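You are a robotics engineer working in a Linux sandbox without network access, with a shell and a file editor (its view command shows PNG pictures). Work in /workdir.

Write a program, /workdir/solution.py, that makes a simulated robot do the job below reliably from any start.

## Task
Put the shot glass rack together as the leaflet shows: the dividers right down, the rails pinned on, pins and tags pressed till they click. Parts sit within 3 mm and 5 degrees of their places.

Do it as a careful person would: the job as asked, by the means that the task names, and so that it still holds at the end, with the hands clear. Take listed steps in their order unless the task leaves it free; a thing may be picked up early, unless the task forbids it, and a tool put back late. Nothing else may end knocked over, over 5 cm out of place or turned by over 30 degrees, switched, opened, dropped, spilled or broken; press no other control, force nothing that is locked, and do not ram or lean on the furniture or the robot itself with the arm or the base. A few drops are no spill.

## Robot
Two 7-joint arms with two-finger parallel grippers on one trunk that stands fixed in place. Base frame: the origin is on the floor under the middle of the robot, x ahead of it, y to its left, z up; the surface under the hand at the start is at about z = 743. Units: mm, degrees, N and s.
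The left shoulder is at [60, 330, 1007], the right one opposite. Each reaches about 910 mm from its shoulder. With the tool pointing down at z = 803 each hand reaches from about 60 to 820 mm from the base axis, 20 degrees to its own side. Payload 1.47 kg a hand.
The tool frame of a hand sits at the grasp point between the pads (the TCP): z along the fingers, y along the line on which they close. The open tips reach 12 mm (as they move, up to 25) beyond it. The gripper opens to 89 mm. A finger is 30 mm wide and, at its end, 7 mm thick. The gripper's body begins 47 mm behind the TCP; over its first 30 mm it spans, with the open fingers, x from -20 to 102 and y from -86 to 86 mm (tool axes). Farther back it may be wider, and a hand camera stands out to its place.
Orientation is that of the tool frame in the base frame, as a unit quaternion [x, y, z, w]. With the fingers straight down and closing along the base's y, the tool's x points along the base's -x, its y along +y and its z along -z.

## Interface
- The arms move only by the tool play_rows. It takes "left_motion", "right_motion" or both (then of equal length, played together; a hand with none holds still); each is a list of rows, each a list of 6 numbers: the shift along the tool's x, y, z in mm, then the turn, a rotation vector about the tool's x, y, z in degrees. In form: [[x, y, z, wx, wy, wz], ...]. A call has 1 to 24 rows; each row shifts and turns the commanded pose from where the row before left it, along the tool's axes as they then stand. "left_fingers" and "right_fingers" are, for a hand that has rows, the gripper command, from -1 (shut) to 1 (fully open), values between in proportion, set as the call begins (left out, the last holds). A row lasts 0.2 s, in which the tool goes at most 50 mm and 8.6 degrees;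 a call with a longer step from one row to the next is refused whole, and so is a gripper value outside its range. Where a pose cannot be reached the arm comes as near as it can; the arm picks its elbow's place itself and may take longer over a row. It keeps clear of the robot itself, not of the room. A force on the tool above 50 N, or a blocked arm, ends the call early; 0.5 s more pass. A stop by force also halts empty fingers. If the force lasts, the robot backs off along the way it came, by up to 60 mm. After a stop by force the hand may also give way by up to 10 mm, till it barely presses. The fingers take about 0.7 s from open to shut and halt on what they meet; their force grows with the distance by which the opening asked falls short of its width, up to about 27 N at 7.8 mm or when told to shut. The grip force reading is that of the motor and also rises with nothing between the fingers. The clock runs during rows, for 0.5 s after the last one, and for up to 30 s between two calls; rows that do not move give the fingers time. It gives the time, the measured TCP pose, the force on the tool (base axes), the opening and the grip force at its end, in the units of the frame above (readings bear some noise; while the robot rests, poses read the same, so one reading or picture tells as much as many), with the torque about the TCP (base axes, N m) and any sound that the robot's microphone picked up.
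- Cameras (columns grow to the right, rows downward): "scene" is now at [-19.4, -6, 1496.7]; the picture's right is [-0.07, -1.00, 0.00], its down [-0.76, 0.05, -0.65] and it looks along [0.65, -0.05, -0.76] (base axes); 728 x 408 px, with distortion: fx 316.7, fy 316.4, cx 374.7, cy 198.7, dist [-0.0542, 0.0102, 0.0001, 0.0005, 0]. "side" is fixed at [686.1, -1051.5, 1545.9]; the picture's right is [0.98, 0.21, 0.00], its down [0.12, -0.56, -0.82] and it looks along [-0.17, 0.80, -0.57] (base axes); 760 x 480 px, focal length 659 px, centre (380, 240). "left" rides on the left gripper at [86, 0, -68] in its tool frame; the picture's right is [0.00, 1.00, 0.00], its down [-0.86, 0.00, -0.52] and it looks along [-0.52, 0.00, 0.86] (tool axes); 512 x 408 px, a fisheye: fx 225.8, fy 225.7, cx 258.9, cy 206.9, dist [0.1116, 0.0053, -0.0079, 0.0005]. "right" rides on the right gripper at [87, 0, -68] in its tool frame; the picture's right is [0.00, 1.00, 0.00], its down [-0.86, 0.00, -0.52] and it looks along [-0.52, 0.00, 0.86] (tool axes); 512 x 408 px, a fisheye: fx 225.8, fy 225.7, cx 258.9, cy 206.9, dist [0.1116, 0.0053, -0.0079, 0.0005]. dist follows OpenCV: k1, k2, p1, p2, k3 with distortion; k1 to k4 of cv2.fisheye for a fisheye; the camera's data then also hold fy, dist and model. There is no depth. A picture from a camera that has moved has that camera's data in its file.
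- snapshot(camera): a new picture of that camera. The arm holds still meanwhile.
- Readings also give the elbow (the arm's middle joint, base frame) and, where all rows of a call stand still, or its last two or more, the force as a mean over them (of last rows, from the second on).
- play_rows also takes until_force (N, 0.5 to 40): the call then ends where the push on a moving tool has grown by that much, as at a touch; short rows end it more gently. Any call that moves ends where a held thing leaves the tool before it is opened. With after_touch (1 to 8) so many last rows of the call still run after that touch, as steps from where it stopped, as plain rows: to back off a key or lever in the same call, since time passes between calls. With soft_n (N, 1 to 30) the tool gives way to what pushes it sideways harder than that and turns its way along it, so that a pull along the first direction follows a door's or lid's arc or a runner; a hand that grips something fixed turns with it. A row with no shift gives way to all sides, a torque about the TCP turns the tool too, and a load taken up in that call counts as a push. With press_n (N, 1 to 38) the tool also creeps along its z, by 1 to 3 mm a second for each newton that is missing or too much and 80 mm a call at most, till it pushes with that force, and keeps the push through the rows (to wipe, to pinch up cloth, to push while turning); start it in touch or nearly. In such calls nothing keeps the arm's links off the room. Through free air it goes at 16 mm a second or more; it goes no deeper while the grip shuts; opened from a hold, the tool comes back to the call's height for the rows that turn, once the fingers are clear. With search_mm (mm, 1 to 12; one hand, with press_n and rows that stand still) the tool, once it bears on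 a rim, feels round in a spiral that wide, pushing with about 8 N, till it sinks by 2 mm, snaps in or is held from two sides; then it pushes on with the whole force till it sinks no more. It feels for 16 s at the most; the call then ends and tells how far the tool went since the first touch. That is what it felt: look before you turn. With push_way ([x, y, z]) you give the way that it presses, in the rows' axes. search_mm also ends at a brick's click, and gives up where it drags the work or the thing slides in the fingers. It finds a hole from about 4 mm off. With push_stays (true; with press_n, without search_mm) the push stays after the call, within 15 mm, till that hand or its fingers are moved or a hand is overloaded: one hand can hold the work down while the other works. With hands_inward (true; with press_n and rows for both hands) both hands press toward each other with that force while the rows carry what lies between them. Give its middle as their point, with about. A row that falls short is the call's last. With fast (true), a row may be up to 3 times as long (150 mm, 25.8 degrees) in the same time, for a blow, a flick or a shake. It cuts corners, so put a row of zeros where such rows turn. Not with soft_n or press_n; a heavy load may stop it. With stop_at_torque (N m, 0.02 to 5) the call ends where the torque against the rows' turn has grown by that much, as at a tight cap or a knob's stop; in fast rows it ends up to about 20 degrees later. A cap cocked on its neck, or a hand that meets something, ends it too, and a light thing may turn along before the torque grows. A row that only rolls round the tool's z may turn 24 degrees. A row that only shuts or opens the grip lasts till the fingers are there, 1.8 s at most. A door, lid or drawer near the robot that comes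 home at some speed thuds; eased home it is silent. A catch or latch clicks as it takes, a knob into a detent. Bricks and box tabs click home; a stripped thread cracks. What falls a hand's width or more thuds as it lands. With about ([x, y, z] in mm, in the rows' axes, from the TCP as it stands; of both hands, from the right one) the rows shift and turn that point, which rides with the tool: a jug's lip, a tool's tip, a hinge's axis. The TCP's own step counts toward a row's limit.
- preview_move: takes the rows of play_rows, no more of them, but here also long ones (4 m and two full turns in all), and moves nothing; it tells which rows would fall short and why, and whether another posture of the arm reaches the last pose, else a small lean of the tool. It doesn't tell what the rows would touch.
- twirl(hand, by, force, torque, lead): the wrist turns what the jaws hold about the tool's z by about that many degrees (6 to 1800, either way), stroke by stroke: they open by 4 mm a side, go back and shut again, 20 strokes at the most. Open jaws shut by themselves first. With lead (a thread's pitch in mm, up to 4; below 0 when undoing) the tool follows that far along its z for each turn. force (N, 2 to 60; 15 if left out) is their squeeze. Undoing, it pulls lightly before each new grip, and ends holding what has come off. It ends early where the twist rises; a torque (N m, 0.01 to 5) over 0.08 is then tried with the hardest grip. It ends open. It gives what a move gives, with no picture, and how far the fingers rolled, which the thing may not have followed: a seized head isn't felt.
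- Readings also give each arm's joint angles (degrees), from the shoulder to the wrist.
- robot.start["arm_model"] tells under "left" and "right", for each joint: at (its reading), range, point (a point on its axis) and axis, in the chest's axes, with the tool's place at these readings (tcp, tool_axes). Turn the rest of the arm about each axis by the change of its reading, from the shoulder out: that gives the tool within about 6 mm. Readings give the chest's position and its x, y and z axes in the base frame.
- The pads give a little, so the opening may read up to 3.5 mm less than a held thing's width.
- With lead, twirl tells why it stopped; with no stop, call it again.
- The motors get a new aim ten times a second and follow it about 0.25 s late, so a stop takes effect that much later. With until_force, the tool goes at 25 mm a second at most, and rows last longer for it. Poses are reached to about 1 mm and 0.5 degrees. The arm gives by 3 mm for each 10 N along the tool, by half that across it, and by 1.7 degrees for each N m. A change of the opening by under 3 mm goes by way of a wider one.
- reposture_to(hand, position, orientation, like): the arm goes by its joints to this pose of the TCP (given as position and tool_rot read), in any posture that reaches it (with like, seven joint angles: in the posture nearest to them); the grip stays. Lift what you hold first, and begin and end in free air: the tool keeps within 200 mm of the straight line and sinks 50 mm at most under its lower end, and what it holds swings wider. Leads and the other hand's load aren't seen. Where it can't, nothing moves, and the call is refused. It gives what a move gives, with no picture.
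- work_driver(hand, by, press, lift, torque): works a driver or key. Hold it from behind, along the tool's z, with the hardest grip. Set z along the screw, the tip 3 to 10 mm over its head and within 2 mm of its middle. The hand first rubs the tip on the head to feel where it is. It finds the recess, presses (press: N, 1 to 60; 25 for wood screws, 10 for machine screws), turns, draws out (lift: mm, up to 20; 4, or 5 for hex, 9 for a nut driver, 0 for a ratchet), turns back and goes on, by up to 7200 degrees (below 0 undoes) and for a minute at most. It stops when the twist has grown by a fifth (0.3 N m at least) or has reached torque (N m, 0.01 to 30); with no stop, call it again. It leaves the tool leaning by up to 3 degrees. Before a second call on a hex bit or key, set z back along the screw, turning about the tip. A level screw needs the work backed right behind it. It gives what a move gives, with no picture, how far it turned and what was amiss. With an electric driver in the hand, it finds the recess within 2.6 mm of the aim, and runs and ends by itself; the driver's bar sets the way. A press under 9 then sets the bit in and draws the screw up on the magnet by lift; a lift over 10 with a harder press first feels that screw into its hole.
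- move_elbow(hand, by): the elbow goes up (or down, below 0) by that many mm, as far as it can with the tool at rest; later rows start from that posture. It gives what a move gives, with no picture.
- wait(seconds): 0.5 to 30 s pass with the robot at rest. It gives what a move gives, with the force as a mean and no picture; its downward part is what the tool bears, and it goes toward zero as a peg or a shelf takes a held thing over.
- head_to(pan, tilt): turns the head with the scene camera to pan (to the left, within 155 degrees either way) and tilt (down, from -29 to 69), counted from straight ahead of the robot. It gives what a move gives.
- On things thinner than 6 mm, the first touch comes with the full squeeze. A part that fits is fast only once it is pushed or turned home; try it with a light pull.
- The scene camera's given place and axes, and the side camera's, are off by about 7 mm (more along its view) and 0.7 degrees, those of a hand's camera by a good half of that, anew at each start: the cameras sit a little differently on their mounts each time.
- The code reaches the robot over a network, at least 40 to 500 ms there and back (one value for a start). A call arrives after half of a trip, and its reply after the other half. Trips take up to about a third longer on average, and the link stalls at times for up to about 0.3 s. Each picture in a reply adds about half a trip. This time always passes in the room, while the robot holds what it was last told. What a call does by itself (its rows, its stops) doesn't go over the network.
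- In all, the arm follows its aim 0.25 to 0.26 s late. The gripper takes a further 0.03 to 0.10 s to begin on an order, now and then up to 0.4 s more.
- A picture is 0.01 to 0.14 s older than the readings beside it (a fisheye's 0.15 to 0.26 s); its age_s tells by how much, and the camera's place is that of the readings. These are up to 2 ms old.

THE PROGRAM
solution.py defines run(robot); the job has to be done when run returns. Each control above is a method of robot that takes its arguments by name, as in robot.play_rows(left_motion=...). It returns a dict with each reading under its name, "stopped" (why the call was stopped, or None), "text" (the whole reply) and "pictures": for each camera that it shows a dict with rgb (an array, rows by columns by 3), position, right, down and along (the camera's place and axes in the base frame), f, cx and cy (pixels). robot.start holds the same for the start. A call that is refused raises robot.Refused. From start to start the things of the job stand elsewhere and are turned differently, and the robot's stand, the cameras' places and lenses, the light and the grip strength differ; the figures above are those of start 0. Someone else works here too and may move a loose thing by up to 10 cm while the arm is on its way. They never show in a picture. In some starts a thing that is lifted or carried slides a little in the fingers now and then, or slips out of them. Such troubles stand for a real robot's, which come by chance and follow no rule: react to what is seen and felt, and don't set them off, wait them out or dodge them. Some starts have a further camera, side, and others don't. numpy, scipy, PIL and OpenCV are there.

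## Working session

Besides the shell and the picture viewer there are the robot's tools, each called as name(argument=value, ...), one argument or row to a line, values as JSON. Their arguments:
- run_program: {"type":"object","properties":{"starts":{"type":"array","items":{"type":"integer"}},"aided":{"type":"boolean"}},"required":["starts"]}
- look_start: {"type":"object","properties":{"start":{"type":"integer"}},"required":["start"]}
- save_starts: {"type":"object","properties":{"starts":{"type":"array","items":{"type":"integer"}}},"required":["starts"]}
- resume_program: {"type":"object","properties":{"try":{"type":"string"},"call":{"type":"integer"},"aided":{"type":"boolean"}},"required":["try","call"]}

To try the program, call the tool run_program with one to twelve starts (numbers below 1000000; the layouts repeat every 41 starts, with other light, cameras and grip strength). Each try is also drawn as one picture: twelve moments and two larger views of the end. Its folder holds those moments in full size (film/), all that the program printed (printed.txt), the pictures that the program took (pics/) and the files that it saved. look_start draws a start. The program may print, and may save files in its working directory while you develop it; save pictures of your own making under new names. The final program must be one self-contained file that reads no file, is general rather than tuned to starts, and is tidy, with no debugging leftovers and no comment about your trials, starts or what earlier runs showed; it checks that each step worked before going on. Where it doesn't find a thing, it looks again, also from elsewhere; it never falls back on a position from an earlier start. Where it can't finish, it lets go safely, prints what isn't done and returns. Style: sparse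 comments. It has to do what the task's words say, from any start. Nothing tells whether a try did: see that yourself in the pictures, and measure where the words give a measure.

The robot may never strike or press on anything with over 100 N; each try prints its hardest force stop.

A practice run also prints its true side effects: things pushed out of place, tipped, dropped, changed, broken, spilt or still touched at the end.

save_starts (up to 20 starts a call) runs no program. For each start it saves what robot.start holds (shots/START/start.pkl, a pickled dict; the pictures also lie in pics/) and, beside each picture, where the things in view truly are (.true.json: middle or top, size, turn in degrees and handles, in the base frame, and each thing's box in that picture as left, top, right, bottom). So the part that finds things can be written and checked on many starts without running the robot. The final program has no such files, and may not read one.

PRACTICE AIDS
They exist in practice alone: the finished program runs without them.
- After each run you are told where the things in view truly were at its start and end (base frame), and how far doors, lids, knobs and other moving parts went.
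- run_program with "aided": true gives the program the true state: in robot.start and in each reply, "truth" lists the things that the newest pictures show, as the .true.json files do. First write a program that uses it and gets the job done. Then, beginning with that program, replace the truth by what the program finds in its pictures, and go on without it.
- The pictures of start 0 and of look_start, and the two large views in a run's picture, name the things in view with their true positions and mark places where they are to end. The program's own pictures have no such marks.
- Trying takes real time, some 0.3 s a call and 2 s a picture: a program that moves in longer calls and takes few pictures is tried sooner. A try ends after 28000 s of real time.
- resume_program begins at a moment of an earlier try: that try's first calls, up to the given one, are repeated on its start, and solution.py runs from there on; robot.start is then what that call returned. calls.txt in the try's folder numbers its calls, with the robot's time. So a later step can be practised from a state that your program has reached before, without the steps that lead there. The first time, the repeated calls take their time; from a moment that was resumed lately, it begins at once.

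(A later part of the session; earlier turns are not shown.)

```bash
cd /workdir && wc -l src/*.py tools/*.py && cat src/a_geometry.py src/b_parts.py
```

```text
   184 src/a_geometry.py
   154 src/b_parts.py
   204 src/c_vision.py
   237 src/d_search.py
   235 src/e_arms.py
   202 src/f_plans.py
   175 src/g_bench.py
   335 src/h_job.py
    45 tools/base.py
    22 tools/cam0.py
    47 tools/debug.py
    20 tools/exp_survey.py
    56 tools/hooks.py
    90 tools/lib.py
    16 tools/mosaic.py
    27 tools/t_plan.py
    25 tools/t_search.py
    15 tools/tile.py
     8 tools/truth.py
  2097 total
"""Puts the shot glass rack together.

The rack is stood on the bench in front of the mat, where both arms reach it. Parts are found by
fitting their outlines to the hand cameras' pictures; parts that lie flat go from hand to hand so
that each is put in from straight above.
"""
import collections
import contextlib
import copy
import functools
import itertools

import cv2
import numpy as np
from scipy.spatial.transform import Rotation

X, Y, Z = np.eye(3)
HANDS = ("left", "right")
OTHER = {"left": "right", "right": "left"}
SIDE = {"left": 1.0, "right": -1.0}
MAT_Z, BENCH_Z = 743.0, 740.0


class Setback(Exception):
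    """A step did not work; it may be tried again."""


class NoWay(Setback):
    """A hand cannot get to where it is wanted."""


class RackMoved(Setback):
    """The rack is no longer where it was seen."""


class Unfinished(Exception):
    """The job cannot be completed."""


def vec(*values):
    return np.array(values, float)


def unit(v):
    return v / (np.linalg.norm(v, axis=-1, keepdims=True) + 1e-12)


def turn(axis, degrees):
    return Rotation.from_rotvec(np.radians(degrees) * np.asarray(axis, float)).as_matrix()


def turn_vector(R):
    return np.degrees(Rotation.from_matrix(R).as_rotvec())


def turn_between(a, b):
    axis = np.cross(a, b)
    if np.linalg.norm(axis) < 1e-9:
        axis = np.cross(a, X if abs(a[0]) < 0.9 else Y)
    return turn(unit(axis), angle(a, b))


def angle(a, b):
    return np.degrees(np.arccos(np.clip(unit(a) @ unit(b), -1, 1)))


def heading(v):
    return np.degrees(np.arctan2(v[1], v[0]))


def wrap(degrees):
    return (degrees + 180) % 360 - 180


def level(degrees):
    return vec(np.cos(np.radians(degrees)), np.sin(np.radians(degrees)), 0)


def at_height(p, z):
    return vec(p[0], p[1], z)


def down(yaw=0.0, pitch=0.0, roll=0.0):
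    """Tool axes. At yaw 0 the camera is on the robot's side; pitch swings the fingers away from it."""
    return turn(Z, yaw) @ turn(Y, -pitch) @ turn(X, roll) @ np.diag([-1.0, 1.0, -1.0])


class Pose:
    def __init__(self, p=(0, 0, 0), R=np.eye(3)):
        self.p, self.R = np.array(p, float), np.array(R, float)

    def __call__(self, points):
        return np.asarray(points, float) @ self.R.T + self.p

    def __matmul__(self, other):
        return Pose(self(other.p), self.R @ other.R)

    def local(self, points):
        return (np.asarray(points, float) - self.p) @ self.R

    def inverse(self):
        return Pose(-self.p @ self.R, self.R.T)

    def shifted(self, by):
        return Pose(self.p + by, self.R)

    def nudged(self, step):
        """Shift (mm) and turn (degrees) in the pose's own axes."""
        return self @ Pose(step[:3], Rotation.from_rotvec(np.radians(step[3:])).as_matrix())

    def offset_to(self, other):
        return np.r_[self.local(other.p), turn_vector(self.R.T @ other.R)]

    @property
    def yaw(self):
        return heading(self.R[:, 0])


def flat(p, yaw=0.0):
    return Pose(p, turn(Z, yaw))


class Box:
    def __init__(self, pose, half):
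        self.pose, self.half = pose, np.array(half, float)

    @staticmethod
    def span(x, y, z):
        limits = np.sort(np.array([x, y, z], float))
        return Box(Pose(limits.mean(1)), (limits[:, 1] - limits[:, 0]) / 2)

    def moved(self, pose):
        return Box(pose @ self.pose, self.half)

    def corners(self):
        return self.pose(np.array(list(itertools.product((-1, 1), repeat=3))) * self.half)

    def skin(self, spacing):
        axes = [np.linspace(-h, h, int(np.ceil(2 * h / spacing)) + 1) for h in self.half]
        points = np.stack(np.meshgrid(*axes), -1).reshape(-1, 3)
        return self.pose(points[(np.abs(points) > self.half - 1e-6).any(1)])

    def distance(self, points):
        d = np.abs(self.pose.local(points)) - self.half
        return np.linalg.norm(np.maximum(d, 0), axis=-1) + np.minimum(d.max(-1), 0)

    def hides(self, eye, points, margin=0.0):
        start, rays = self.pose.local(eye), (points - eye) @ self.pose.R
        rays = np.where(np.abs(rays) < 1e-9, 1e-9, rays)
        a, b = (-self.half - margin - start) / rays, (self.half + margin - start) / rays
        enter, leave = np.minimum(a, b).max(-1), np.maximum(a, b).min(-1)
        short = 1 - (2.0 + 2 * margin) / np.linalg.norm(rays, axis=-1)
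        return (enter < leave) & (leave > 0) & (enter < short)


def tip_reach(gap):
    """How far the finger tips stand out beyond the TCP at this opening."""
    return float(np.interp(gap, [0, 9, 18, 31, 44, 67, 89], [24.6, 25.1, 25.1, 24.8, 23.8, 19.6, 12.2]))


def finger_boxes(gap):
    g, tip = gap / 2, tip_reach(gap)
    boxes = []
    for s in (-1, 1):
        boxes += [Box.span((-15, 15), (s * g, s * (g + 7.2)), (tip - 16, tip)),
                  Box.span((-15, 15), (s * g, s * (g + 11)), (tip - 40, tip - 16)),
                  Box.span((-17, 17), (s * g, s * (g + 22)), (tip - 62, tip - 40)),
                  Box.span((-17, 17), (s * g, s * max(g + 42, 62)), (-75, tip - 56))]
    return boxes


HAND_BODY = [Box.span((-24, 45), (-58, 58), (-150, -47)), Box.span((45, 112), (-24, 24), (-110, -47)),
             Box.span((-48, 48), (-48, 48), (-300, -110))]
CAMERA_AT, CAMERA_WAY = vec(86, 0, -68), unit(vec(-0.52, 0, 0.86))


def skin_of(boxes, spacing):
    return np.concatenate([box.skin(spacing) for box in boxes])


def clearance(points, boxes):
    low, high = points.reshape(-1, 3).min(0), points.reshape(-1, 3).max(0)
    near = [box for box in boxes if box.distance((low + high) / 2) < np.linalg.norm(high - low) / 2 + 60]
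    return min([60.0] + [float(box.distance(points).min()) for box in near])


def line_marks(a, b, outward, spacing, face=Z):
    """Points along an edge of a bright face: place, way along, way off the face, and the face's normal."""
    a, b = np.array(a, float), np.array(b, float)
    n = max(1, int(round(np.linalg.norm(b - a) / spacing)))
    return np.array([[a + (b - a) * (i + 0.5) / n, unit(b - a), outward, face] for i in range(n)], float)


def strip_marks(a, b, width, spacing):
    a, b = np.array(a, float), np.array(b, float)
    across = np.cross(unit(b - a), Z)
    return np.concatenate([line_marks(a + s * across * width / 2, b + s * across * width / 2, s * across, spacing)
                           for s in (-1, 1)])


def hole_marks(centre, radius, face=Z, count=14):
    return np.array([[centre + radius * level(a), level(a + 90), -level(a), face]
                     for a in np.arange(count) * 360 / count], float)


def rings(*profile, step=15):
    return np.array([r * level(a) + z * Z for r, z in profile for a in range(0, 360, step)])


def slab(corners, thickness):
    return np.array([(x, s * thickness / 2, z) for x, z in corners for s in (-1, 1)], float)


class Shape:
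    """A kind of thing, z up as it is to end.

    boxes serve for clearance and hiding, hulls (convex pieces) for its outline, marks for its other edges.
    clues are (mask, points, weight) for the search; rests are the turns it may lie in, the usual ones first.
    """

    def __init__(self, name, colour, boxes, clues, rests, yaws, spread, hulls=(), marks=(), spacing=6.0):
        self.name, self.colour, self.boxes, self.clues = name, colour, boxes, clues
        self.rests, self.yaws, self.spread, self.hulls, self.spacing = rests, yaws, spread, hulls, spacing
        self.marks = np.concatenate(marks) if len(marks) else np.zeros((0, 4, 3))
        self.corners = np.concatenate(hulls or [box.corners() for box in boxes])


def filled(colour, boxes, spacing, core=None):
    """Clues that a thing is of this colour and that the air round it is not."""
    if core is None:
        core = skin_of([Box(box.pose, np.maximum(box.half - 1.5, 0)) for box in boxes], spacing)
    around = skin_of([Box(box.pose, box.half + 5) for box in boxes], spacing)
    return [(colour, core, 1.0), (colour, around[np.min([box.distance(around) for box in boxes], axis=0) > 4.5], -0.8)]


class Thing:
    def __init__(self, shape, pose, quality=1.0):
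        self.shape, self.pose, self.quality = shape, pose, quality

    def moved(self, pose):
        return Thing(self.shape, pose @ self.pose, self.quality)

    def boxes(self):
        return [box.moved(self.pose) for box in self.shape.boxes]


def boxes_of(things):
    return [box for thing in things for box in thing.boxes()]


RACK_L, RACK_W, RACK_H, WALL, FLOOR, GRID = 124.0, 94.0, 60.0, 4.0, 5.0, 15.0
POST_X, POST_Y = 115.0, 85.0
MAT_X, MAT_Y = 154.0, 344.5
PLATE_H, RAIL_H, PIN_H, TAG_H = 27.0, 6.0, 18.5, 12.5


def border(x, y, z, spacing):
    ends = [(-x, -y, z), (x, -y, z), (x, y, z), (-x, y, z)]
    return np.concatenate([line_marks(a, b, np.cross(Z, unit(np.subtract(b, a))), spacing)
                           for a, b in zip(ends, ends[1:] + ends[:1])])


def mat_shape():
    """The mat with the fittings that stand on it and the leaflet behind it."""
    leaflet = Box(Pose((268, 0, 128), turn(Y, 36)), (4, 212, 166))
    boxes = [Box.span((-128, 58), (-299.5, -269.5), (0, 26)), leaflet, Box.span((205, 360), (-150, 150), (-3, 45)),
             Box.span((-MAT_X, MAT_X), (-MAT_Y, MAT_Y), (-3, 0))]
    boxes += [Box.span((85, 125), (y - 2, y + 2), (0, 18)) for y in (-274.5, -316.5)]
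    boxes += [Box.span((x - 5, x + 5), (161, 334), (0, 17)) for x in (-50, 50)]
    clues = [("dark", border(MAT_X - 5 * s, MAT_Y - 5 * s, 0, 15)[:, 0], s) for s in (1, -1)]
    return Shape("mat", "grey", boxes, clues, [[np.eye(3)]], np.arange(-6, 6.1, 0.5), (5, 5, 0.1, 0.02, 0.02, 1),
                 marks=[border(MAT_X, MAT_Y, 0, 12)])


def rack_shape(with_floor):
    marks, boxes = [], []
    for s in (-1, 1):
        x, y = s * (RACK_L - WALL / 2), s * (RACK_W - WALL / 2)
        marks += [strip_marks((-104, y, RACK_H), (104, y, RACK_H), WALL, 6),
                  strip_marks((x, -74, RACK_H), (x, 74, RACK_H), WALL, 5)]
        marks += [hole_marks(vec(s * POST_X, t * POST_Y, RACK_H), 4.5) for t in (-1, 1)]
        boxes += [Box.span((-RACK_L, RACK_L), (y - 2, y + 2), (0, RACK_H)),
                  Box.span((x - 2, x + 2), (-RACK_W, RACK_W), (0, RACK_H))]
        boxes += [Box(Pose((s * POST_X, t * POST_Y, RACK_H / 2)), (7, 7, RACK_H / 2)) for t in (-1, 1)]
    boxes.append(Box.span((-RACK_L, RACK_L), (-RACK_W, RACK_W), (0, FLOOR)))
    if with_floor:
        marks += [strip_marks((i * GRID, -5 * GRID, FLOOR), (i * GRID, 5 * GRID, FLOOR), 3.6, GRID) for i in range(-6, 7)]
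        marks += [strip_marks((-7 * GRID, i * GRID, FLOOR), (7 * GRID, i * GRID, FLOOR), 3.6, GRID) for i in range(-4, 5)]
    clues = [("rim", border(RACK_L - inset, RACK_W - inset, RACK_H, 9)[:, 0], weight) for inset, weight in ((2, 1), (7, -0.8))]
    return Shape("rack", "grey", boxes, clues, [[np.eye(3)]], np.arange(0, 180, 1.5), (5, 5, 1.5, 0.5, 0.5, 3), marks=marks)


def divider_shape(name, colour, half, slots, slots_up):
    h, s = PLATE_H, 1 if slots_up else -1

    def piece(left, right, z):
        low, high = sorted((0, z))
        corners = [(left, low), (left, high), (right, low), (right, high)]
        return slab([(x - 4 * np.sign(x) * (abs(x) == half and level_z == -h), level_z) for x, level_z in corners], 3)

    cuts = [-half] + [x + side for x in slots for side in (-2, 2)] + [half]
    teeth = list(zip(cuts[::2], cuts[1::2]))
    hulls = [piece(-half, half, -s * h)] + [piece(a, b, s * h) for a, b in teeth]
    marks = [strip_marks((a + 4, 0, h), (b - 4, 0, h), 3, 6) for a, b in (teeth if slots_up else [(-half, half)])]
    boxes = [Box(Pose(), (half, 1.5, h))]
    clues = filled(colour, boxes, 14) + [("ridge", line_marks((-half, 0, h), (half, 0, h), Y, 6)[:, 0], 0.5)]
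    rests = [[np.eye(3)], [turn(X, 90)], [turn(X, tilt) for tilt in (15, 30, 45, 60)]]
    return Shape(name, colour, boxes, clues, rests, np.arange(0, 360, 1.5), (5, 4, 3, 4, 2, 2), hulls, marks)


def rail_shape():
    body = Box(Pose(), (RACK_L, 9.5, RAIL_H))
    marks = [hole_marks(vec(s * POST_X, 0, t * RAIL_H), 4.5, t * Z) for s in (-1, 1) for t in (-1, 1)]
    return Shape("rail", "green", [body], filled("green", [body], 12), [[np.eye(3)], [turn(X, 90)]],
                 np.arange(0, 180, 1.5), (5, 4, 3, 0.7, 2, 2), [body.corners()], marks, 5)


def pin_shape():
    boxes = [Box.span((-8, 8), (-8, 8), (6.5, PIN_H)), Box.span((-3.6, 3.6), (-3.6, 3.6), (-PIN_H, 6.5))]
    hulls = [rings((9, 6.5), (9, PIN_H - 2), (7, PIN_H)), rings((4, 6.5), (4, 5 - PIN_H), (1.5, -PIN_H))]
    core = np.concatenate([rings((7, 8), (7, 16), step=45), rings(*[(2, z) for z in range(-16, 6, 4)], step=90)])
    return Shape("pin", "red", boxes, filled("red", boxes, 5, core), [[turn(X, tilt) for tilt in (0, 30, 60, 77, 90, 180)]],
                 np.arange(0, 360, 12), (4, 4, 4, 12, 12, 0.1), hulls, spacing=2)


def tag_shape():
    cap = Box.span((-15, 15), (-5, 5), (2.5, TAG_H))
    legs = [Box.span((-15, 15), (2.2 * s, 5 * s), (-TAG_H, 2.5)) for s in (-1, 1)]
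    boxes = [Box(Pose(), (15, 5, TAG_H))]
    return Shape("tag", "yellow", boxes, filled("yellow", boxes, 5), [[np.eye(3), turn(X, 90), turn(Y, 90)]],
                 np.arange(0, 180, 9), (4, 4, 4, 8, 8, 8), [box.corners() for box in [cap] + legs], spacing=2)


MAT, RACK, RACK_WITH_FLOOR = mat_shape(), rack_shape(False), rack_shape(True)
LONG = divider_shape("long divider", "cream", 119.5, (-60, 0, 60), True)
SHORT = divider_shape("short divider", "blue", 89.5, (-30, 30), False)
RAIL, PIN, TAG = rail_shape(), pin_shape(), tag_shape()
BENCH = Box.span((150, 1200), (-1200, 1200), (600, BENCH_Z))
```

```bash
cd /workdir && cat src/c_vision.py src/d_search.py
```

```text
def sample(image, uv):
    points = np.asarray(uv, np.float32).reshape(-1, 2)
    rows = -(-len(points) // 1024)
    grid = np.zeros((max(rows, 1) * 1024, 2), np.float32)
    grid[:len(points)] = points
    values = cv2.remap(image, grid.reshape(-1, 1024, 2), None, cv2.INTER_LINEAR)
    return values.reshape(-1)[:len(points)].reshape(np.shape(uv)[:-1])


class Camera:
    """What is learnt of a hand's camera: how it sits on its mount, and its colour cast."""

    def __init__(self, picture):
        self.mount = Pose()
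        pixels = np.asarray(picture["rgb"], np.float32)[30:240, 60:-60].reshape(-1, 3)
        pixels = pixels[pixels.max(1) < 245]
        pixels = pixels[pixels.mean(1) >= np.median(pixels.mean(1))]
        self.cast = np.median(pixels / pixels.mean(1, keepdims=True), axis=0)


def blur(image, sigma):
    return cv2.GaussianBlur(image.astype(np.float32), (0, 0), sigma)


class View:
    """One picture of a hand's camera; grippers are the boxes of the hands as they stood."""

    def __init__(self, picture, camera, grippers):
        self.camera, self.grippers = camera, grippers
        axes = np.array([picture["right"], picture["down"], picture["along"]], float).T
        self.given = Pose(picture["position"], Rotation.from_matrix(axes).as_matrix())
        self.focal = vec(picture["f"], picture.get("fy", picture["f"]))
        self.centre = vec(picture["cx"], picture["cy"])
        self.dist = np.array(picture["dist"], float)
        self.rgb = np.asarray(picture["rgb"])
        self.images = {}

    @property
    def pose(self):
        return self.given @ self.camera.mount

    def project(self, points):
        local, k = self.pose.local(points), self.dist
        r = np.hypot(local[..., 0], local[..., 1]) + 1e-9
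        t = np.minimum(np.arctan2(r, local[..., 2]), 1.5)
        bent = t * (1 + t * t * (k[0] + t * t * (k[1] + t * t * (k[2] + t * t * k[3]))))
        return local[..., :2] * (bent / r)[..., None] * self.focal + self.centre

    def sees(self, points, boxes=()):
        eye, uv = self.pose.p, self.project(points)
        seen = (np.linalg.norm(uv - self.centre, axis=-1) < 262) & (uv > 4).all(-1)
        seen &= (uv < vec(self.rgb.shape[1] - 5, self.rgb.shape[0] - 55)).all(-1)
        for hiding, margin in ((self.grippers, 1.5), (boxes, -0.3)):
            for box in hiding:
                if seen.any():
                    seen[seen] = ~box.hides(eye, points[seen], margin)
        return seen

    def channel(self, colour):
        """Brightness, or how far the colour stands out from grey."""
        if colour not in self.images:
            r, g, b = np.moveaxis(self.rgb / self.camera.cast, 2, 0)
            image = {"grey": lambda: 60 * np.log((r + g + b) / 3 + 25),
                     "light": lambda: np.maximum(np.maximum(r, g), b) + 15,
                     "cream": lambda: np.clip(3 * (np.minimum(r, g) - b), -15, 50),
                     "red": lambda: np.maximum(r - np.maximum(g, b) - np.maximum(g - b, 0), 0),
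                     "yellow": lambda: np.maximum(np.minimum(r, g) - b - 0.5 * np.maximum(r - 1.4 * g, 0), 0),
                     "green": lambda: np.maximum(g - np.maximum(r, b), 0),
                     "blue": lambda: np.maximum(b - np.maximum(r, g), 0)}[colour]()
            self.images[colour] = blur(image, 0.9 if colour == "cream" else 0.6)
        return self.images[colour]

    def mask(self, colour):
        """From 0 to 1, where the picture looks like a thing of that colour."""
        if (colour, "mask") not in self.images:
            grey, light = self.channel("grey"), self.channel("light")
            if colour == "dark":
                mask = (blur(grey, 9) - grey) / 6
            elif colour == "ridge":
                mask = (cv2.morphologyEx(grey, cv2.MORPH_TOPHAT, np.ones((7, 7))) - 2) / 6
            elif colour == "rim":
                mask = np.minimum(self.mask("ridge"), 1 - self.mask("cream"))
            elif colour == "mesh":
                mask = blur(self.mask("rim"), 5) / 0.4 - 2 * blur(self.mask("cream"), 5)
            elif colour == "cream":
                mask = np.minimum((self.channel(colour) / light - 0.04) / 0.06, (0.2 - self.channel("yellow") / light) / 0.05)
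                mask = np.minimum(mask, (0.1 - self.channel("green") / light) / 0.03)
            else:
                mask = (self.channel(colour) / light - (0.16 if colour in ("green", "blue") else 0.2)) / 0.12
            self.images[colour, "mask"] = np.clip(mask, 0, 1).astype(np.float32)
        return self.images[colour, "mask"]


def outline(shape, eye):
    """Points, ways along and ways outward of the shape's outline as seen from eye (own axes)."""
    ahead = unit(-eye)
    across = unit(np.cross(ahead, Z if abs(ahead[2]) < 0.9 else X))
    axes = np.array([across, np.cross(ahead, across), ahead]).T

    def flatten(points):
        c = (points - eye) @ axes
        return c[:, :2] / np.maximum(c[:, 2:], 1.0) * np.linalg.norm(eye)

    loops = [hull[cv2.convexHull(flatten(hull).astype(np.float32), returnPoints=False)[:, 0]] for hull in shape.hulls]
    found = [np.zeros((0, 3, 3))]
    for loop in loops:
        sides = np.roll(loop, -1, 0) - loop
        rays = unit(loop + sides / 2 - eye)
        ends = np.cumsum(np.linalg.norm(np.cross(sides, rays), axis=1))
        at = np.arange(shape.spacing / 2, ends[-1], shape.spacing)
        i = np.searchsorted(ends, at)
        starts = np.r_[0, ends[:-1]]
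        points = loop[i] + sides[i] * ((at - starts[i]) / (ends[i] - starts[i]))[:, None]
        outward = unit(np.cross(sides[i], points - eye))
        outward *= np.sign(np.sum(outward * (points - loop.mean(0)), axis=1))[:, None]
        keep = np.ones(len(points), bool)
        for other in loops:
            if other is not loop:
                a, q = flatten(other), flatten(points + outward)
                d = np.roll(a, -1, 0) - a
                turns = d[:, 0] * (q[:, None, 1] - a[:, 1]) - d[:, 1] * (q[:, None, 0] - a[:, 0])
                keep &= ~((turns > 0).all(1) | (turns < 0).all(1))
        found.append(np.stack([points, unit(sides[i]), outward], 1)[keep])
    return np.concatenate(found)


def edge_points(view, thing, boxes):
    """For each kind of edge that the view should show: channel, points, pixels, normals and sure polarity."""
    shape, pose = thing.shape, thing.pose
    eye = pose.local(view.pose.p)
    facing = np.sum(unit(eye - shape.marks[:, 0]) * shape.marks[:, 3], axis=1) > 0.25
    kinds = [("grey", shape.marks[facing, :3], list(boxes) + thing.boxes())]
    if shape.hulls:
        kinds.append((shape.colour, outline(shape, eye), boxes))
    for colour, edges, hiding in kinds:
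        edges = edges[view.sees(pose(edges[:, 0]), hiding)] if len(edges) else edges
        if len(edges):
            uv = view.project(pose(edges[:, 0]))
            normals = unit(view.project(pose(edges[:, 0] + 0.2 * edges[:, 1])) - uv)[:, ::-1] * vec(1, -1)
            outward = view.project(pose(edges[:, 0] + 0.2 * edges[:, 2])) - uv
            normals *= np.where(np.sum(normals * outward, axis=1) < 0, -1, 1)[:, None]
            # Beyond an edge whose side is turned away, the ground may be brighter or darker.
            sure = (colour != "grey") | (np.sum(edges[:, 2] * (eye - edges[:, 0]), axis=1) > 0)
            yield colour, edges[:, 0], uv, normals, sure


def match_edges(view, thing, reach, boxes=()):
    """Seeks each edge across its way. Gives points, normals, pixels found and weights."""
    found = [(np.zeros((0, 3)), np.zeros((0, 2)), np.zeros((0, 2)), np.zeros(0))]
    offsets = np.arange(-reach - 1, reach + 1.01, 0.5)
    for colour, points, uv, normals, sure in edge_points(view, thing, boxes):
        line = uv[:, None] + offsets[:, None] * normals[:, None]
        along = normals[:, None, ::-1] * vec(1, -1)
        profile = sum(sample(view.channel(colour), line + k * along) for k in (-1, 0, 1)) / 3
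        fall = profile[:, :-2] - profile[:, 2:]
        if reach <= 2:
            fall[~sure] = np.abs(fall[~sure])
        middle = fall[:, 1:-1]
        peaks = np.where((middle >= fall[:, :-2]) & (middle > fall[:, 2:]), np.maximum(middle, 0), 0)
        best = np.argmax(np.sqrt(peaks) * np.exp(-0.5 * (offsets[2:-2] / (0.8 * reach)) ** 2), axis=1)
        rows = np.arange(len(uv))
        a, b, c = (fall[rows, best + k] for k in range(3))
        shift = offsets[best + 2] + 0.5 * np.clip(0.5 * (a - c) / np.minimum(a - 2 * b + c, -1e-6), -0.5, 0.5)
        weights = np.clip(peaks[rows, best] / (1.5 if colour == "grey" else 2.5) - 1, 0, 1)
        found.append((points, normals, uv + shift[:, None] * normals, weights))
    return tuple(np.concatenate(part) for part in zip(*found))


def misses(view, pose, match):
    return np.sum((view.project(pose(match[0])) - match[2]) * match[1], axis=1)


def solve(residuals, weights, prior, spread, scale):
    """A few robust Gauss-Newton steps from zero; prior is where the parameters' prior lies."""
    x = np.zeros(len(spread))
    base = residuals(x)
    J = np.stack([(residuals(step) - base) / 0.02 for step in np.eye(len(x)) * 0.02], 1)
    for _ in range(5):
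        w = weights / (1 + ((base + J @ x) / scale) ** 2) ** 2 / (2 * scale) ** 2
        x = np.linalg.solve(J.T @ (J * w[:, None]) + np.diag(spread ** -2.0), prior / spread ** 2 - J.T @ (w * base))
    return x


def fit(views, thing, boxes=(), spread=None, axes=None, reaches=(5, 3, 2, 2)):
    """Fits a thing to the views. spread: how far it may be from its guess, in mm and degrees, in these axes."""
    spread = vec(*(spread or thing.shape.spread))
    guess = frame = Pose(thing.pose.p, thing.pose.R if axes is None else axes)
    own = guess.inverse() @ thing.pose
    for reach in reaches:
        matches = [match_edges(view, Thing(thing.shape, frame @ own), reach, boxes) for view in views]
        weights = np.concatenate([np.zeros(0)] + [match[3] for match in matches])
        if weights.sum() < 12:
            return Thing(thing.shape, frame @ own, 0.0)

        def residuals(step):
            moved = frame.nudged(step) @ own
            return np.concatenate([misses(view, moved, match) for view, match in zip(views, matches)])

        step = solve(residuals, weights, frame.offset_to(guess), spread, 0.5 * reach)
        error = residuals(step)
        frame = frame.nudged(step)
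    return Thing(thing.shape, frame @ own, float(np.mean(weights * np.exp(-0.5 * (error / 0.9) ** 2))))


CELL = 2.5
FAINT, CLEAR, SURE = 0.4, 0.6, 0.78


def evidence(views, colour, low, high, boxes):
    """On a grid in space, the share of the views that show the colour there."""
    count = np.ceil((high - low) / CELL).astype(int) + 1
    rows, columns = np.indices(count[:2]).astype(np.float32) / 4
    axes = [low[i] + 4 * CELL * np.arange(count[i] // 4 + 2) for i in (0, 1)]
    plane = np.stack(np.meshgrid(*axes, [0.0], indexing="ij"), -1)[:, :, 0]

    def spread_out(coarse):
        return cv2.remap(coarse.astype(np.float32), columns, rows, cv2.INTER_LINEAR)

    shown, seen = np.zeros((2, count[2], *count[:2]), np.float32)
    for view in views:
        for k in range(count[2]):
            points = plane + (low[2] + k * CELL) * Z
            if k % 4 == 0:
                nearness = np.minimum(250 / np.linalg.norm(points - view.pose.p, axis=-1), 1) ** 2
                middle = points + min(1.5, count[2] - 1) * CELL * Z
                visible = view.sees(middle, boxes)
                if colour == "cream":
                    for box in boxes:
                        if box.half.max() > 200:
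                            visible &= ~box.hides(view.pose.p, 4 * middle - 3 * view.pose.p, 8)
                weight = spread_out(visible * nearness)
            shown[k] += weight * cv2.remap(view.mask(colour), spread_out(view.project(points)), None, cv2.INTER_LINEAR)
            seen[k] += weight
    return (shown / (seen + 0.03)) ** 2


def stances(shape, rests, floors):
    """Each way that the shape may rest: which rest, its turn and the height of its origin."""
    for index, rest in enumerate(rests):
        depth = -(shape.corners @ rest.T)[:, 2].min() if shape.hulls else 0
        yaws = shape.yaws
        if abs(rest[2, 2]) > 0.99:
            yaws = yaws[:1] if shape is PIN else yaws[yaws < 180]
        yield from ((index, turn(Z, yaw) @ rest, floor + depth) for floor in floors for yaw in yaws)


def guesses(views, shape, ways, centre, half, boxes):
    """Score, rest, place and turn of the poses that match the shape's clues, best first."""
    core = shape.clues[0][1]
    heights = np.array([(core @ R.T)[:, 2] + z for _, R, z in ways])
    margin = int(max(np.linalg.norm(points, axis=1).max() for _, points, _ in shape.clues) / CELL) + 2
    reach = vec(*half, 0) + margin * CELL
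    low, high = at_height(centre - reach, heights.min()), at_height(centre + reach, heights.max())
    grids = {mask: evidence(views, mask, low, high, boxes) for mask in {clue[0] for clue in shape.clues}}
    grid = grids[shape.clues[0][0]]
    rows, columns = np.array(grid.shape[1:]) - 2 * margin
    strides, found = np.array([grid.shape[2], 1, grid[0].size]), []
    for rest, R, z in ways:
        def cells_of(points):
            cells = np.round((points @ R.T + (z - low[2]) * Z) / CELL).astype(int) + (margin, margin, 0)
            return cells[(cells[:, 2] >= 0) & (cells[:, 2] < len(grid))]

        inner = cells_of(core)
        rough = sum(grid[k, i:i + rows, j:j + columns] for i, j, k in inner[::len(inner) // 9]).ravel()
        places = np.flatnonzero(rough > 2.0)
        starts, scores = (places // columns * strides[0] + places % columns)[:, None], np.zeros(rows * columns, np.float32)
        for mask, points, weight in shape.clues:
            cells = cells_of(points)
            cells = cells[(cells[:, 2] >= inner[:, 2].min() - 1) & (cells[:, 2] <= inner[:, 2].max() + 1)]
            cells = cells[::1 + len(cells) // 60]
            scores[places] += weight * grids[mask].ravel()[starts + cells @ strides].sum(1) / max(len(cells), 1)
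        scores = scores.reshape(rows, columns)
        peaks = np.argwhere((scores > 0.15) & (scores == cv2.dilate(scores, np.ones((7, 7)))))
        for i, j in sorted(peaks, key=lambda peak: -scores[tuple(peak)])[:12]:
            found.append((float(scores[i, j]), rest, at_height(low + CELL * vec(i + margin, j + margin, 0), z), R))
    return sorted(found, key=lambda guess: -guess[0])


def best_views(views, point, boxes=(), count=4):
    around = point + 12 * np.r_[np.eye(3), -np.eye(3)[:2]]
    worth = [view.sees(around, boxes).mean() / np.linalg.norm(view.pose.p - point) for view in views]
    return [views[i] for i in np.argsort(worth)[::-1][:count] if worth[i] > 0]


def unlike(shape, left, count):
    """The best of the guesses round the first one that differ from each other."""
    ends = np.eye(3)[2 if shape is PIN else 0] * np.abs(shape.corners).max() * vec(-1, 1)[:, None]
    chosen = []
    for score, rest, p, R in left:
        if len(chosen) == count or score < 0.5 * left[0][0]:
            break
        same = [other for other in chosen if other[0] == rest]
        if np.linalg.norm(p - left[0][2]) < (20 if shape.hulls else 200) and len(same) < (2 if shape.hulls else count) \
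                and all(np.abs(Pose(p, R)(ends) - pose(ends)).max() > 5 for _, pose in same):
            chosen.append((rest, Pose(p, R)))
    return [pose for _, pose in chosen]


def judged(views, thing, boxes):
    """Lowers a fit's quality where some view does not show the thing's colour all over it."""
    if not thing.shape.hulls:
        return thing
    points, shares = thing.pose(thing.shape.clues[0][1]), []
    for view in views:
        seen = view.sees(points, boxes)
        if seen.mean() > 0.25:
            mask = view.mask(thing.shape.colour)
            if thing.shape in (LONG, SHORT):
                mask = np.maximum(view.mask("cream"), view.mask("blue"))
            shares.append(sample(cv2.dilate(mask, np.ones((3, 3))), view.project(points[seen])).mean())
    fill = np.mean(np.square(shares)) if shares else 0.0
    return Thing(thing.shape, thing.pose, float(np.sqrt(thing.quality) * fill))


def right_way_round(views, thing, boxes):
    """A tag's outline is the same either way up; the seam under its cap tells them apart."""
    if thing.shape is not TAG:
        return thing
    heights, darker = np.arange(1.0, 4.1, 0.5), 0.0
    for view, side in itertools.product(views, (-1, 1)):
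        points = thing.pose([[[[x, 5 * side, s * z] for x in range(-10, 11, 2)] for z in heights] for s in (1, -1)])
        facing = unit(thing.pose.local(view.pose.p))[1] * side
        if facing > 0.3 and view.sees(points, boxes).mean() > 0.9:
            upper, lower = np.log(sample(view.channel("light"), view.project(points))).mean(2)
            darker += np.ptp(upper) - np.ptp(lower)
    upright = thing.pose.R[2, 2]
    if darker + 0.06 * upright > 0:
        return thing
    return Thing(TAG, thing.pose @ Pose(R=turn(X, 180)), thing.quality)


def likeness(views, shape, poses, boxes):
    """How well the views show the shape's clues at each of the poses."""
    scores = np.zeros(len(poses))
    for mask, points, weight in shape.clues:
        placed = np.array([pose(points[::1 + len(points) // 60]) for pose in poses])
        for view in views:
            seen = view.sees(placed, boxes)
            scores += weight * (sample(view.mask(mask), view.project(placed)) * seen).sum(1) / (seen.sum(1) + 3)
    return scores


def refit(views, thing, boxes, spread, axes):
    """Fits a thing that may have shifted farther than its edges can be followed."""
    best = judged(views, fit(views, thing, boxes, spread, axes), boxes)
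    frame = Pose(thing.pose.p, axes)
    own, random = frame.inverse() @ thing.pose, np.random.default_rng(0)
    for scale in (1.5, 4):
        if best.quality > SURE:
            break
        steps = np.zeros((1, 6))
        for shrink in (1, 0.5, 0.25, 0.12):
            steps = np.r_[steps, steps[random.integers(len(steps), size=150)]
                          + random.normal(size=(150, 6)) * spread * scale * shrink]
            scores = likeness(views, thing.shape, [frame.nudged(step) @ own for step in steps], boxes)
            steps = steps[np.argsort(-scores)[:4]]
        for step in steps:
            found = fit(views, Thing(thing.shape, frame.nudged(step) @ own), boxes, spread, axes)
            best = max(best, judged(views, found, boxes), key=lambda found: found.quality)
    return best


def apart(thing, others):
    inside = thing.pose(thing.shape.clues[0][1])
    return all(np.mean(np.min([box.distance(inside) for box in other.boxes()], axis=0) < 3) < 0.25 for other in others)


def search(views, shape, centre, half, boxes=(), floors=(MAT_Z,), count=1, known=()):
    """Up to count things of this shape within half of centre that are not known yet, the clearest first."""
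    things = []
    for rests in shape.rests:
        left = guesses(views, shape, list(stances(shape, rests, floors)), centre, half, boxes)
        for _ in range(count + 4):
            places = np.array([guess[2] for guess in left]).reshape(-1, 3)
            free = np.ones(len(left), bool)
            for box in boxes_of(list(known) + [thing for thing in things if thing.quality > CLEAR]):
                free &= box.distance(places) > 7
            left, places = [guess for guess, keep in zip(left, free) if keep], places[free]
            if not left:
                break
            near = best_views(views, places[0], boxes) if shape.hulls else views
            hiding = list(boxes) + boxes_of([thing for thing in things if thing.quality > CLEAR])
            for pose in unlike(shape, left, 6 if shape.hulls else 16) if near else ():
                thing = judged(near, fit(near, Thing(shape, pose), hiding), hiding)
                if not shape.hulls or thing.pose(shape.corners)[:, 2].min() > BENCH_Z - 3.5:
                    things.append(right_way_round(near, thing, hiding))
            left = [guess for guess, far in zip(left, np.linalg.norm(places - places[0], axis=1) > 10) if far]
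            ranked, things = sorted(things, key=lambda thing: -thing.quality), []
            for thing in ranked:
                if apart(thing, things + list(known)):
                    things.append(thing)
            if not shape.hulls:
                return things[:1]
        if len(things) >= count and things[count - 1].quality > CLEAR:
            break
    return things[:count + 1]


def meshes(views, centre, half):
    """Where the views show most of the rack's mesh."""
    low, high = at_height(centre - vec(*half, 0) - 80, MAT_Z + 10), at_height(centre + vec(*half, 0) + 80, MAT_Z + 10)
    density = cv2.blur(evidence(views, "mesh", low, high, ())[0], (65, 65), borderType=cv2.BORDER_CONSTANT)
    return low + CELL * vec(*np.unravel_index(np.argmax(blur(density, 6)), density.shape), 0)


def rack_in(view, rough):
    """The rack as one view shows it, while that camera's mount is still uncertain."""
    ways = [(0, turn(Z, rough.yaw + by), MAT_Z + lift) for by in (-1.5, 0, 1.5) for lift in (-4, 0, 4)]
    left = guesses([view], RACK, ways, rough.p, (16, 16), ())
    tries = [fit([view], Thing(RACK_WITH_FLOOR, pose), spread=(5, 5, 5, 1, 1, 2), reaches=(5, 4, 3, 3))
             for pose in [rough] + (unlike(RACK, left, 3) if left else [])]
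    return max(tries, key=lambda thing: thing.quality)


def calibrate(views, rack):
    """Fits the cameras' mounts and the pose of the rack, which stands on the mat."""
    views = [view for view in views if view.sees(rack(RACK_WITH_FLOOR.marks[:, 0])).mean() > 0.6]
    kept = [(view, match_edges(view, thing, 2.5)) for view in views for thing in [rack_in(view, rack)] if thing.quality > 0.55]
    cameras = list({view.camera: None for view in views})
    if len(cameras) < 2 or any(sum(view.camera is camera for view, _ in kept) < 3 for camera in cameras):
        raise Setback("the rack is not clear enough to check the cameras on")
    weights = np.concatenate([match[3] for _, match in kept])
    spread = np.r_[20, 20, 0.1, 0.05, 0.05, 5, np.tile([5, 5, 5, 1, 1, 1], 2)]
    for scale in (8, 4, 2, 1, 0.6):
        before = [camera.mount for camera in cameras]

        def residuals(step):
            for camera, mount, nudge in zip(cameras, before, step[6:].reshape(-1, 6)):
                camera.mount = mount.nudged(nudge)
            return np.concatenate([misses(view, rack.nudged(step[:6]), match) for view, match in kept])

        resting = flat(at_height(rack.p, MAT_Z), rack.yaw)
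        prior = np.concatenate([rack.offset_to(resting)] + [mount.offset_to(Pose()) for mount in before])
        step = solve(residuals, weights, prior, spread, scale)
        residuals(step)
        rack = rack.nudged(step[:6])
    if max(np.median(np.abs(misses(view, rack, match))) for view, match in kept) > 0.9:
        raise Setback("the views of the rack do not agree")
    return rack
```

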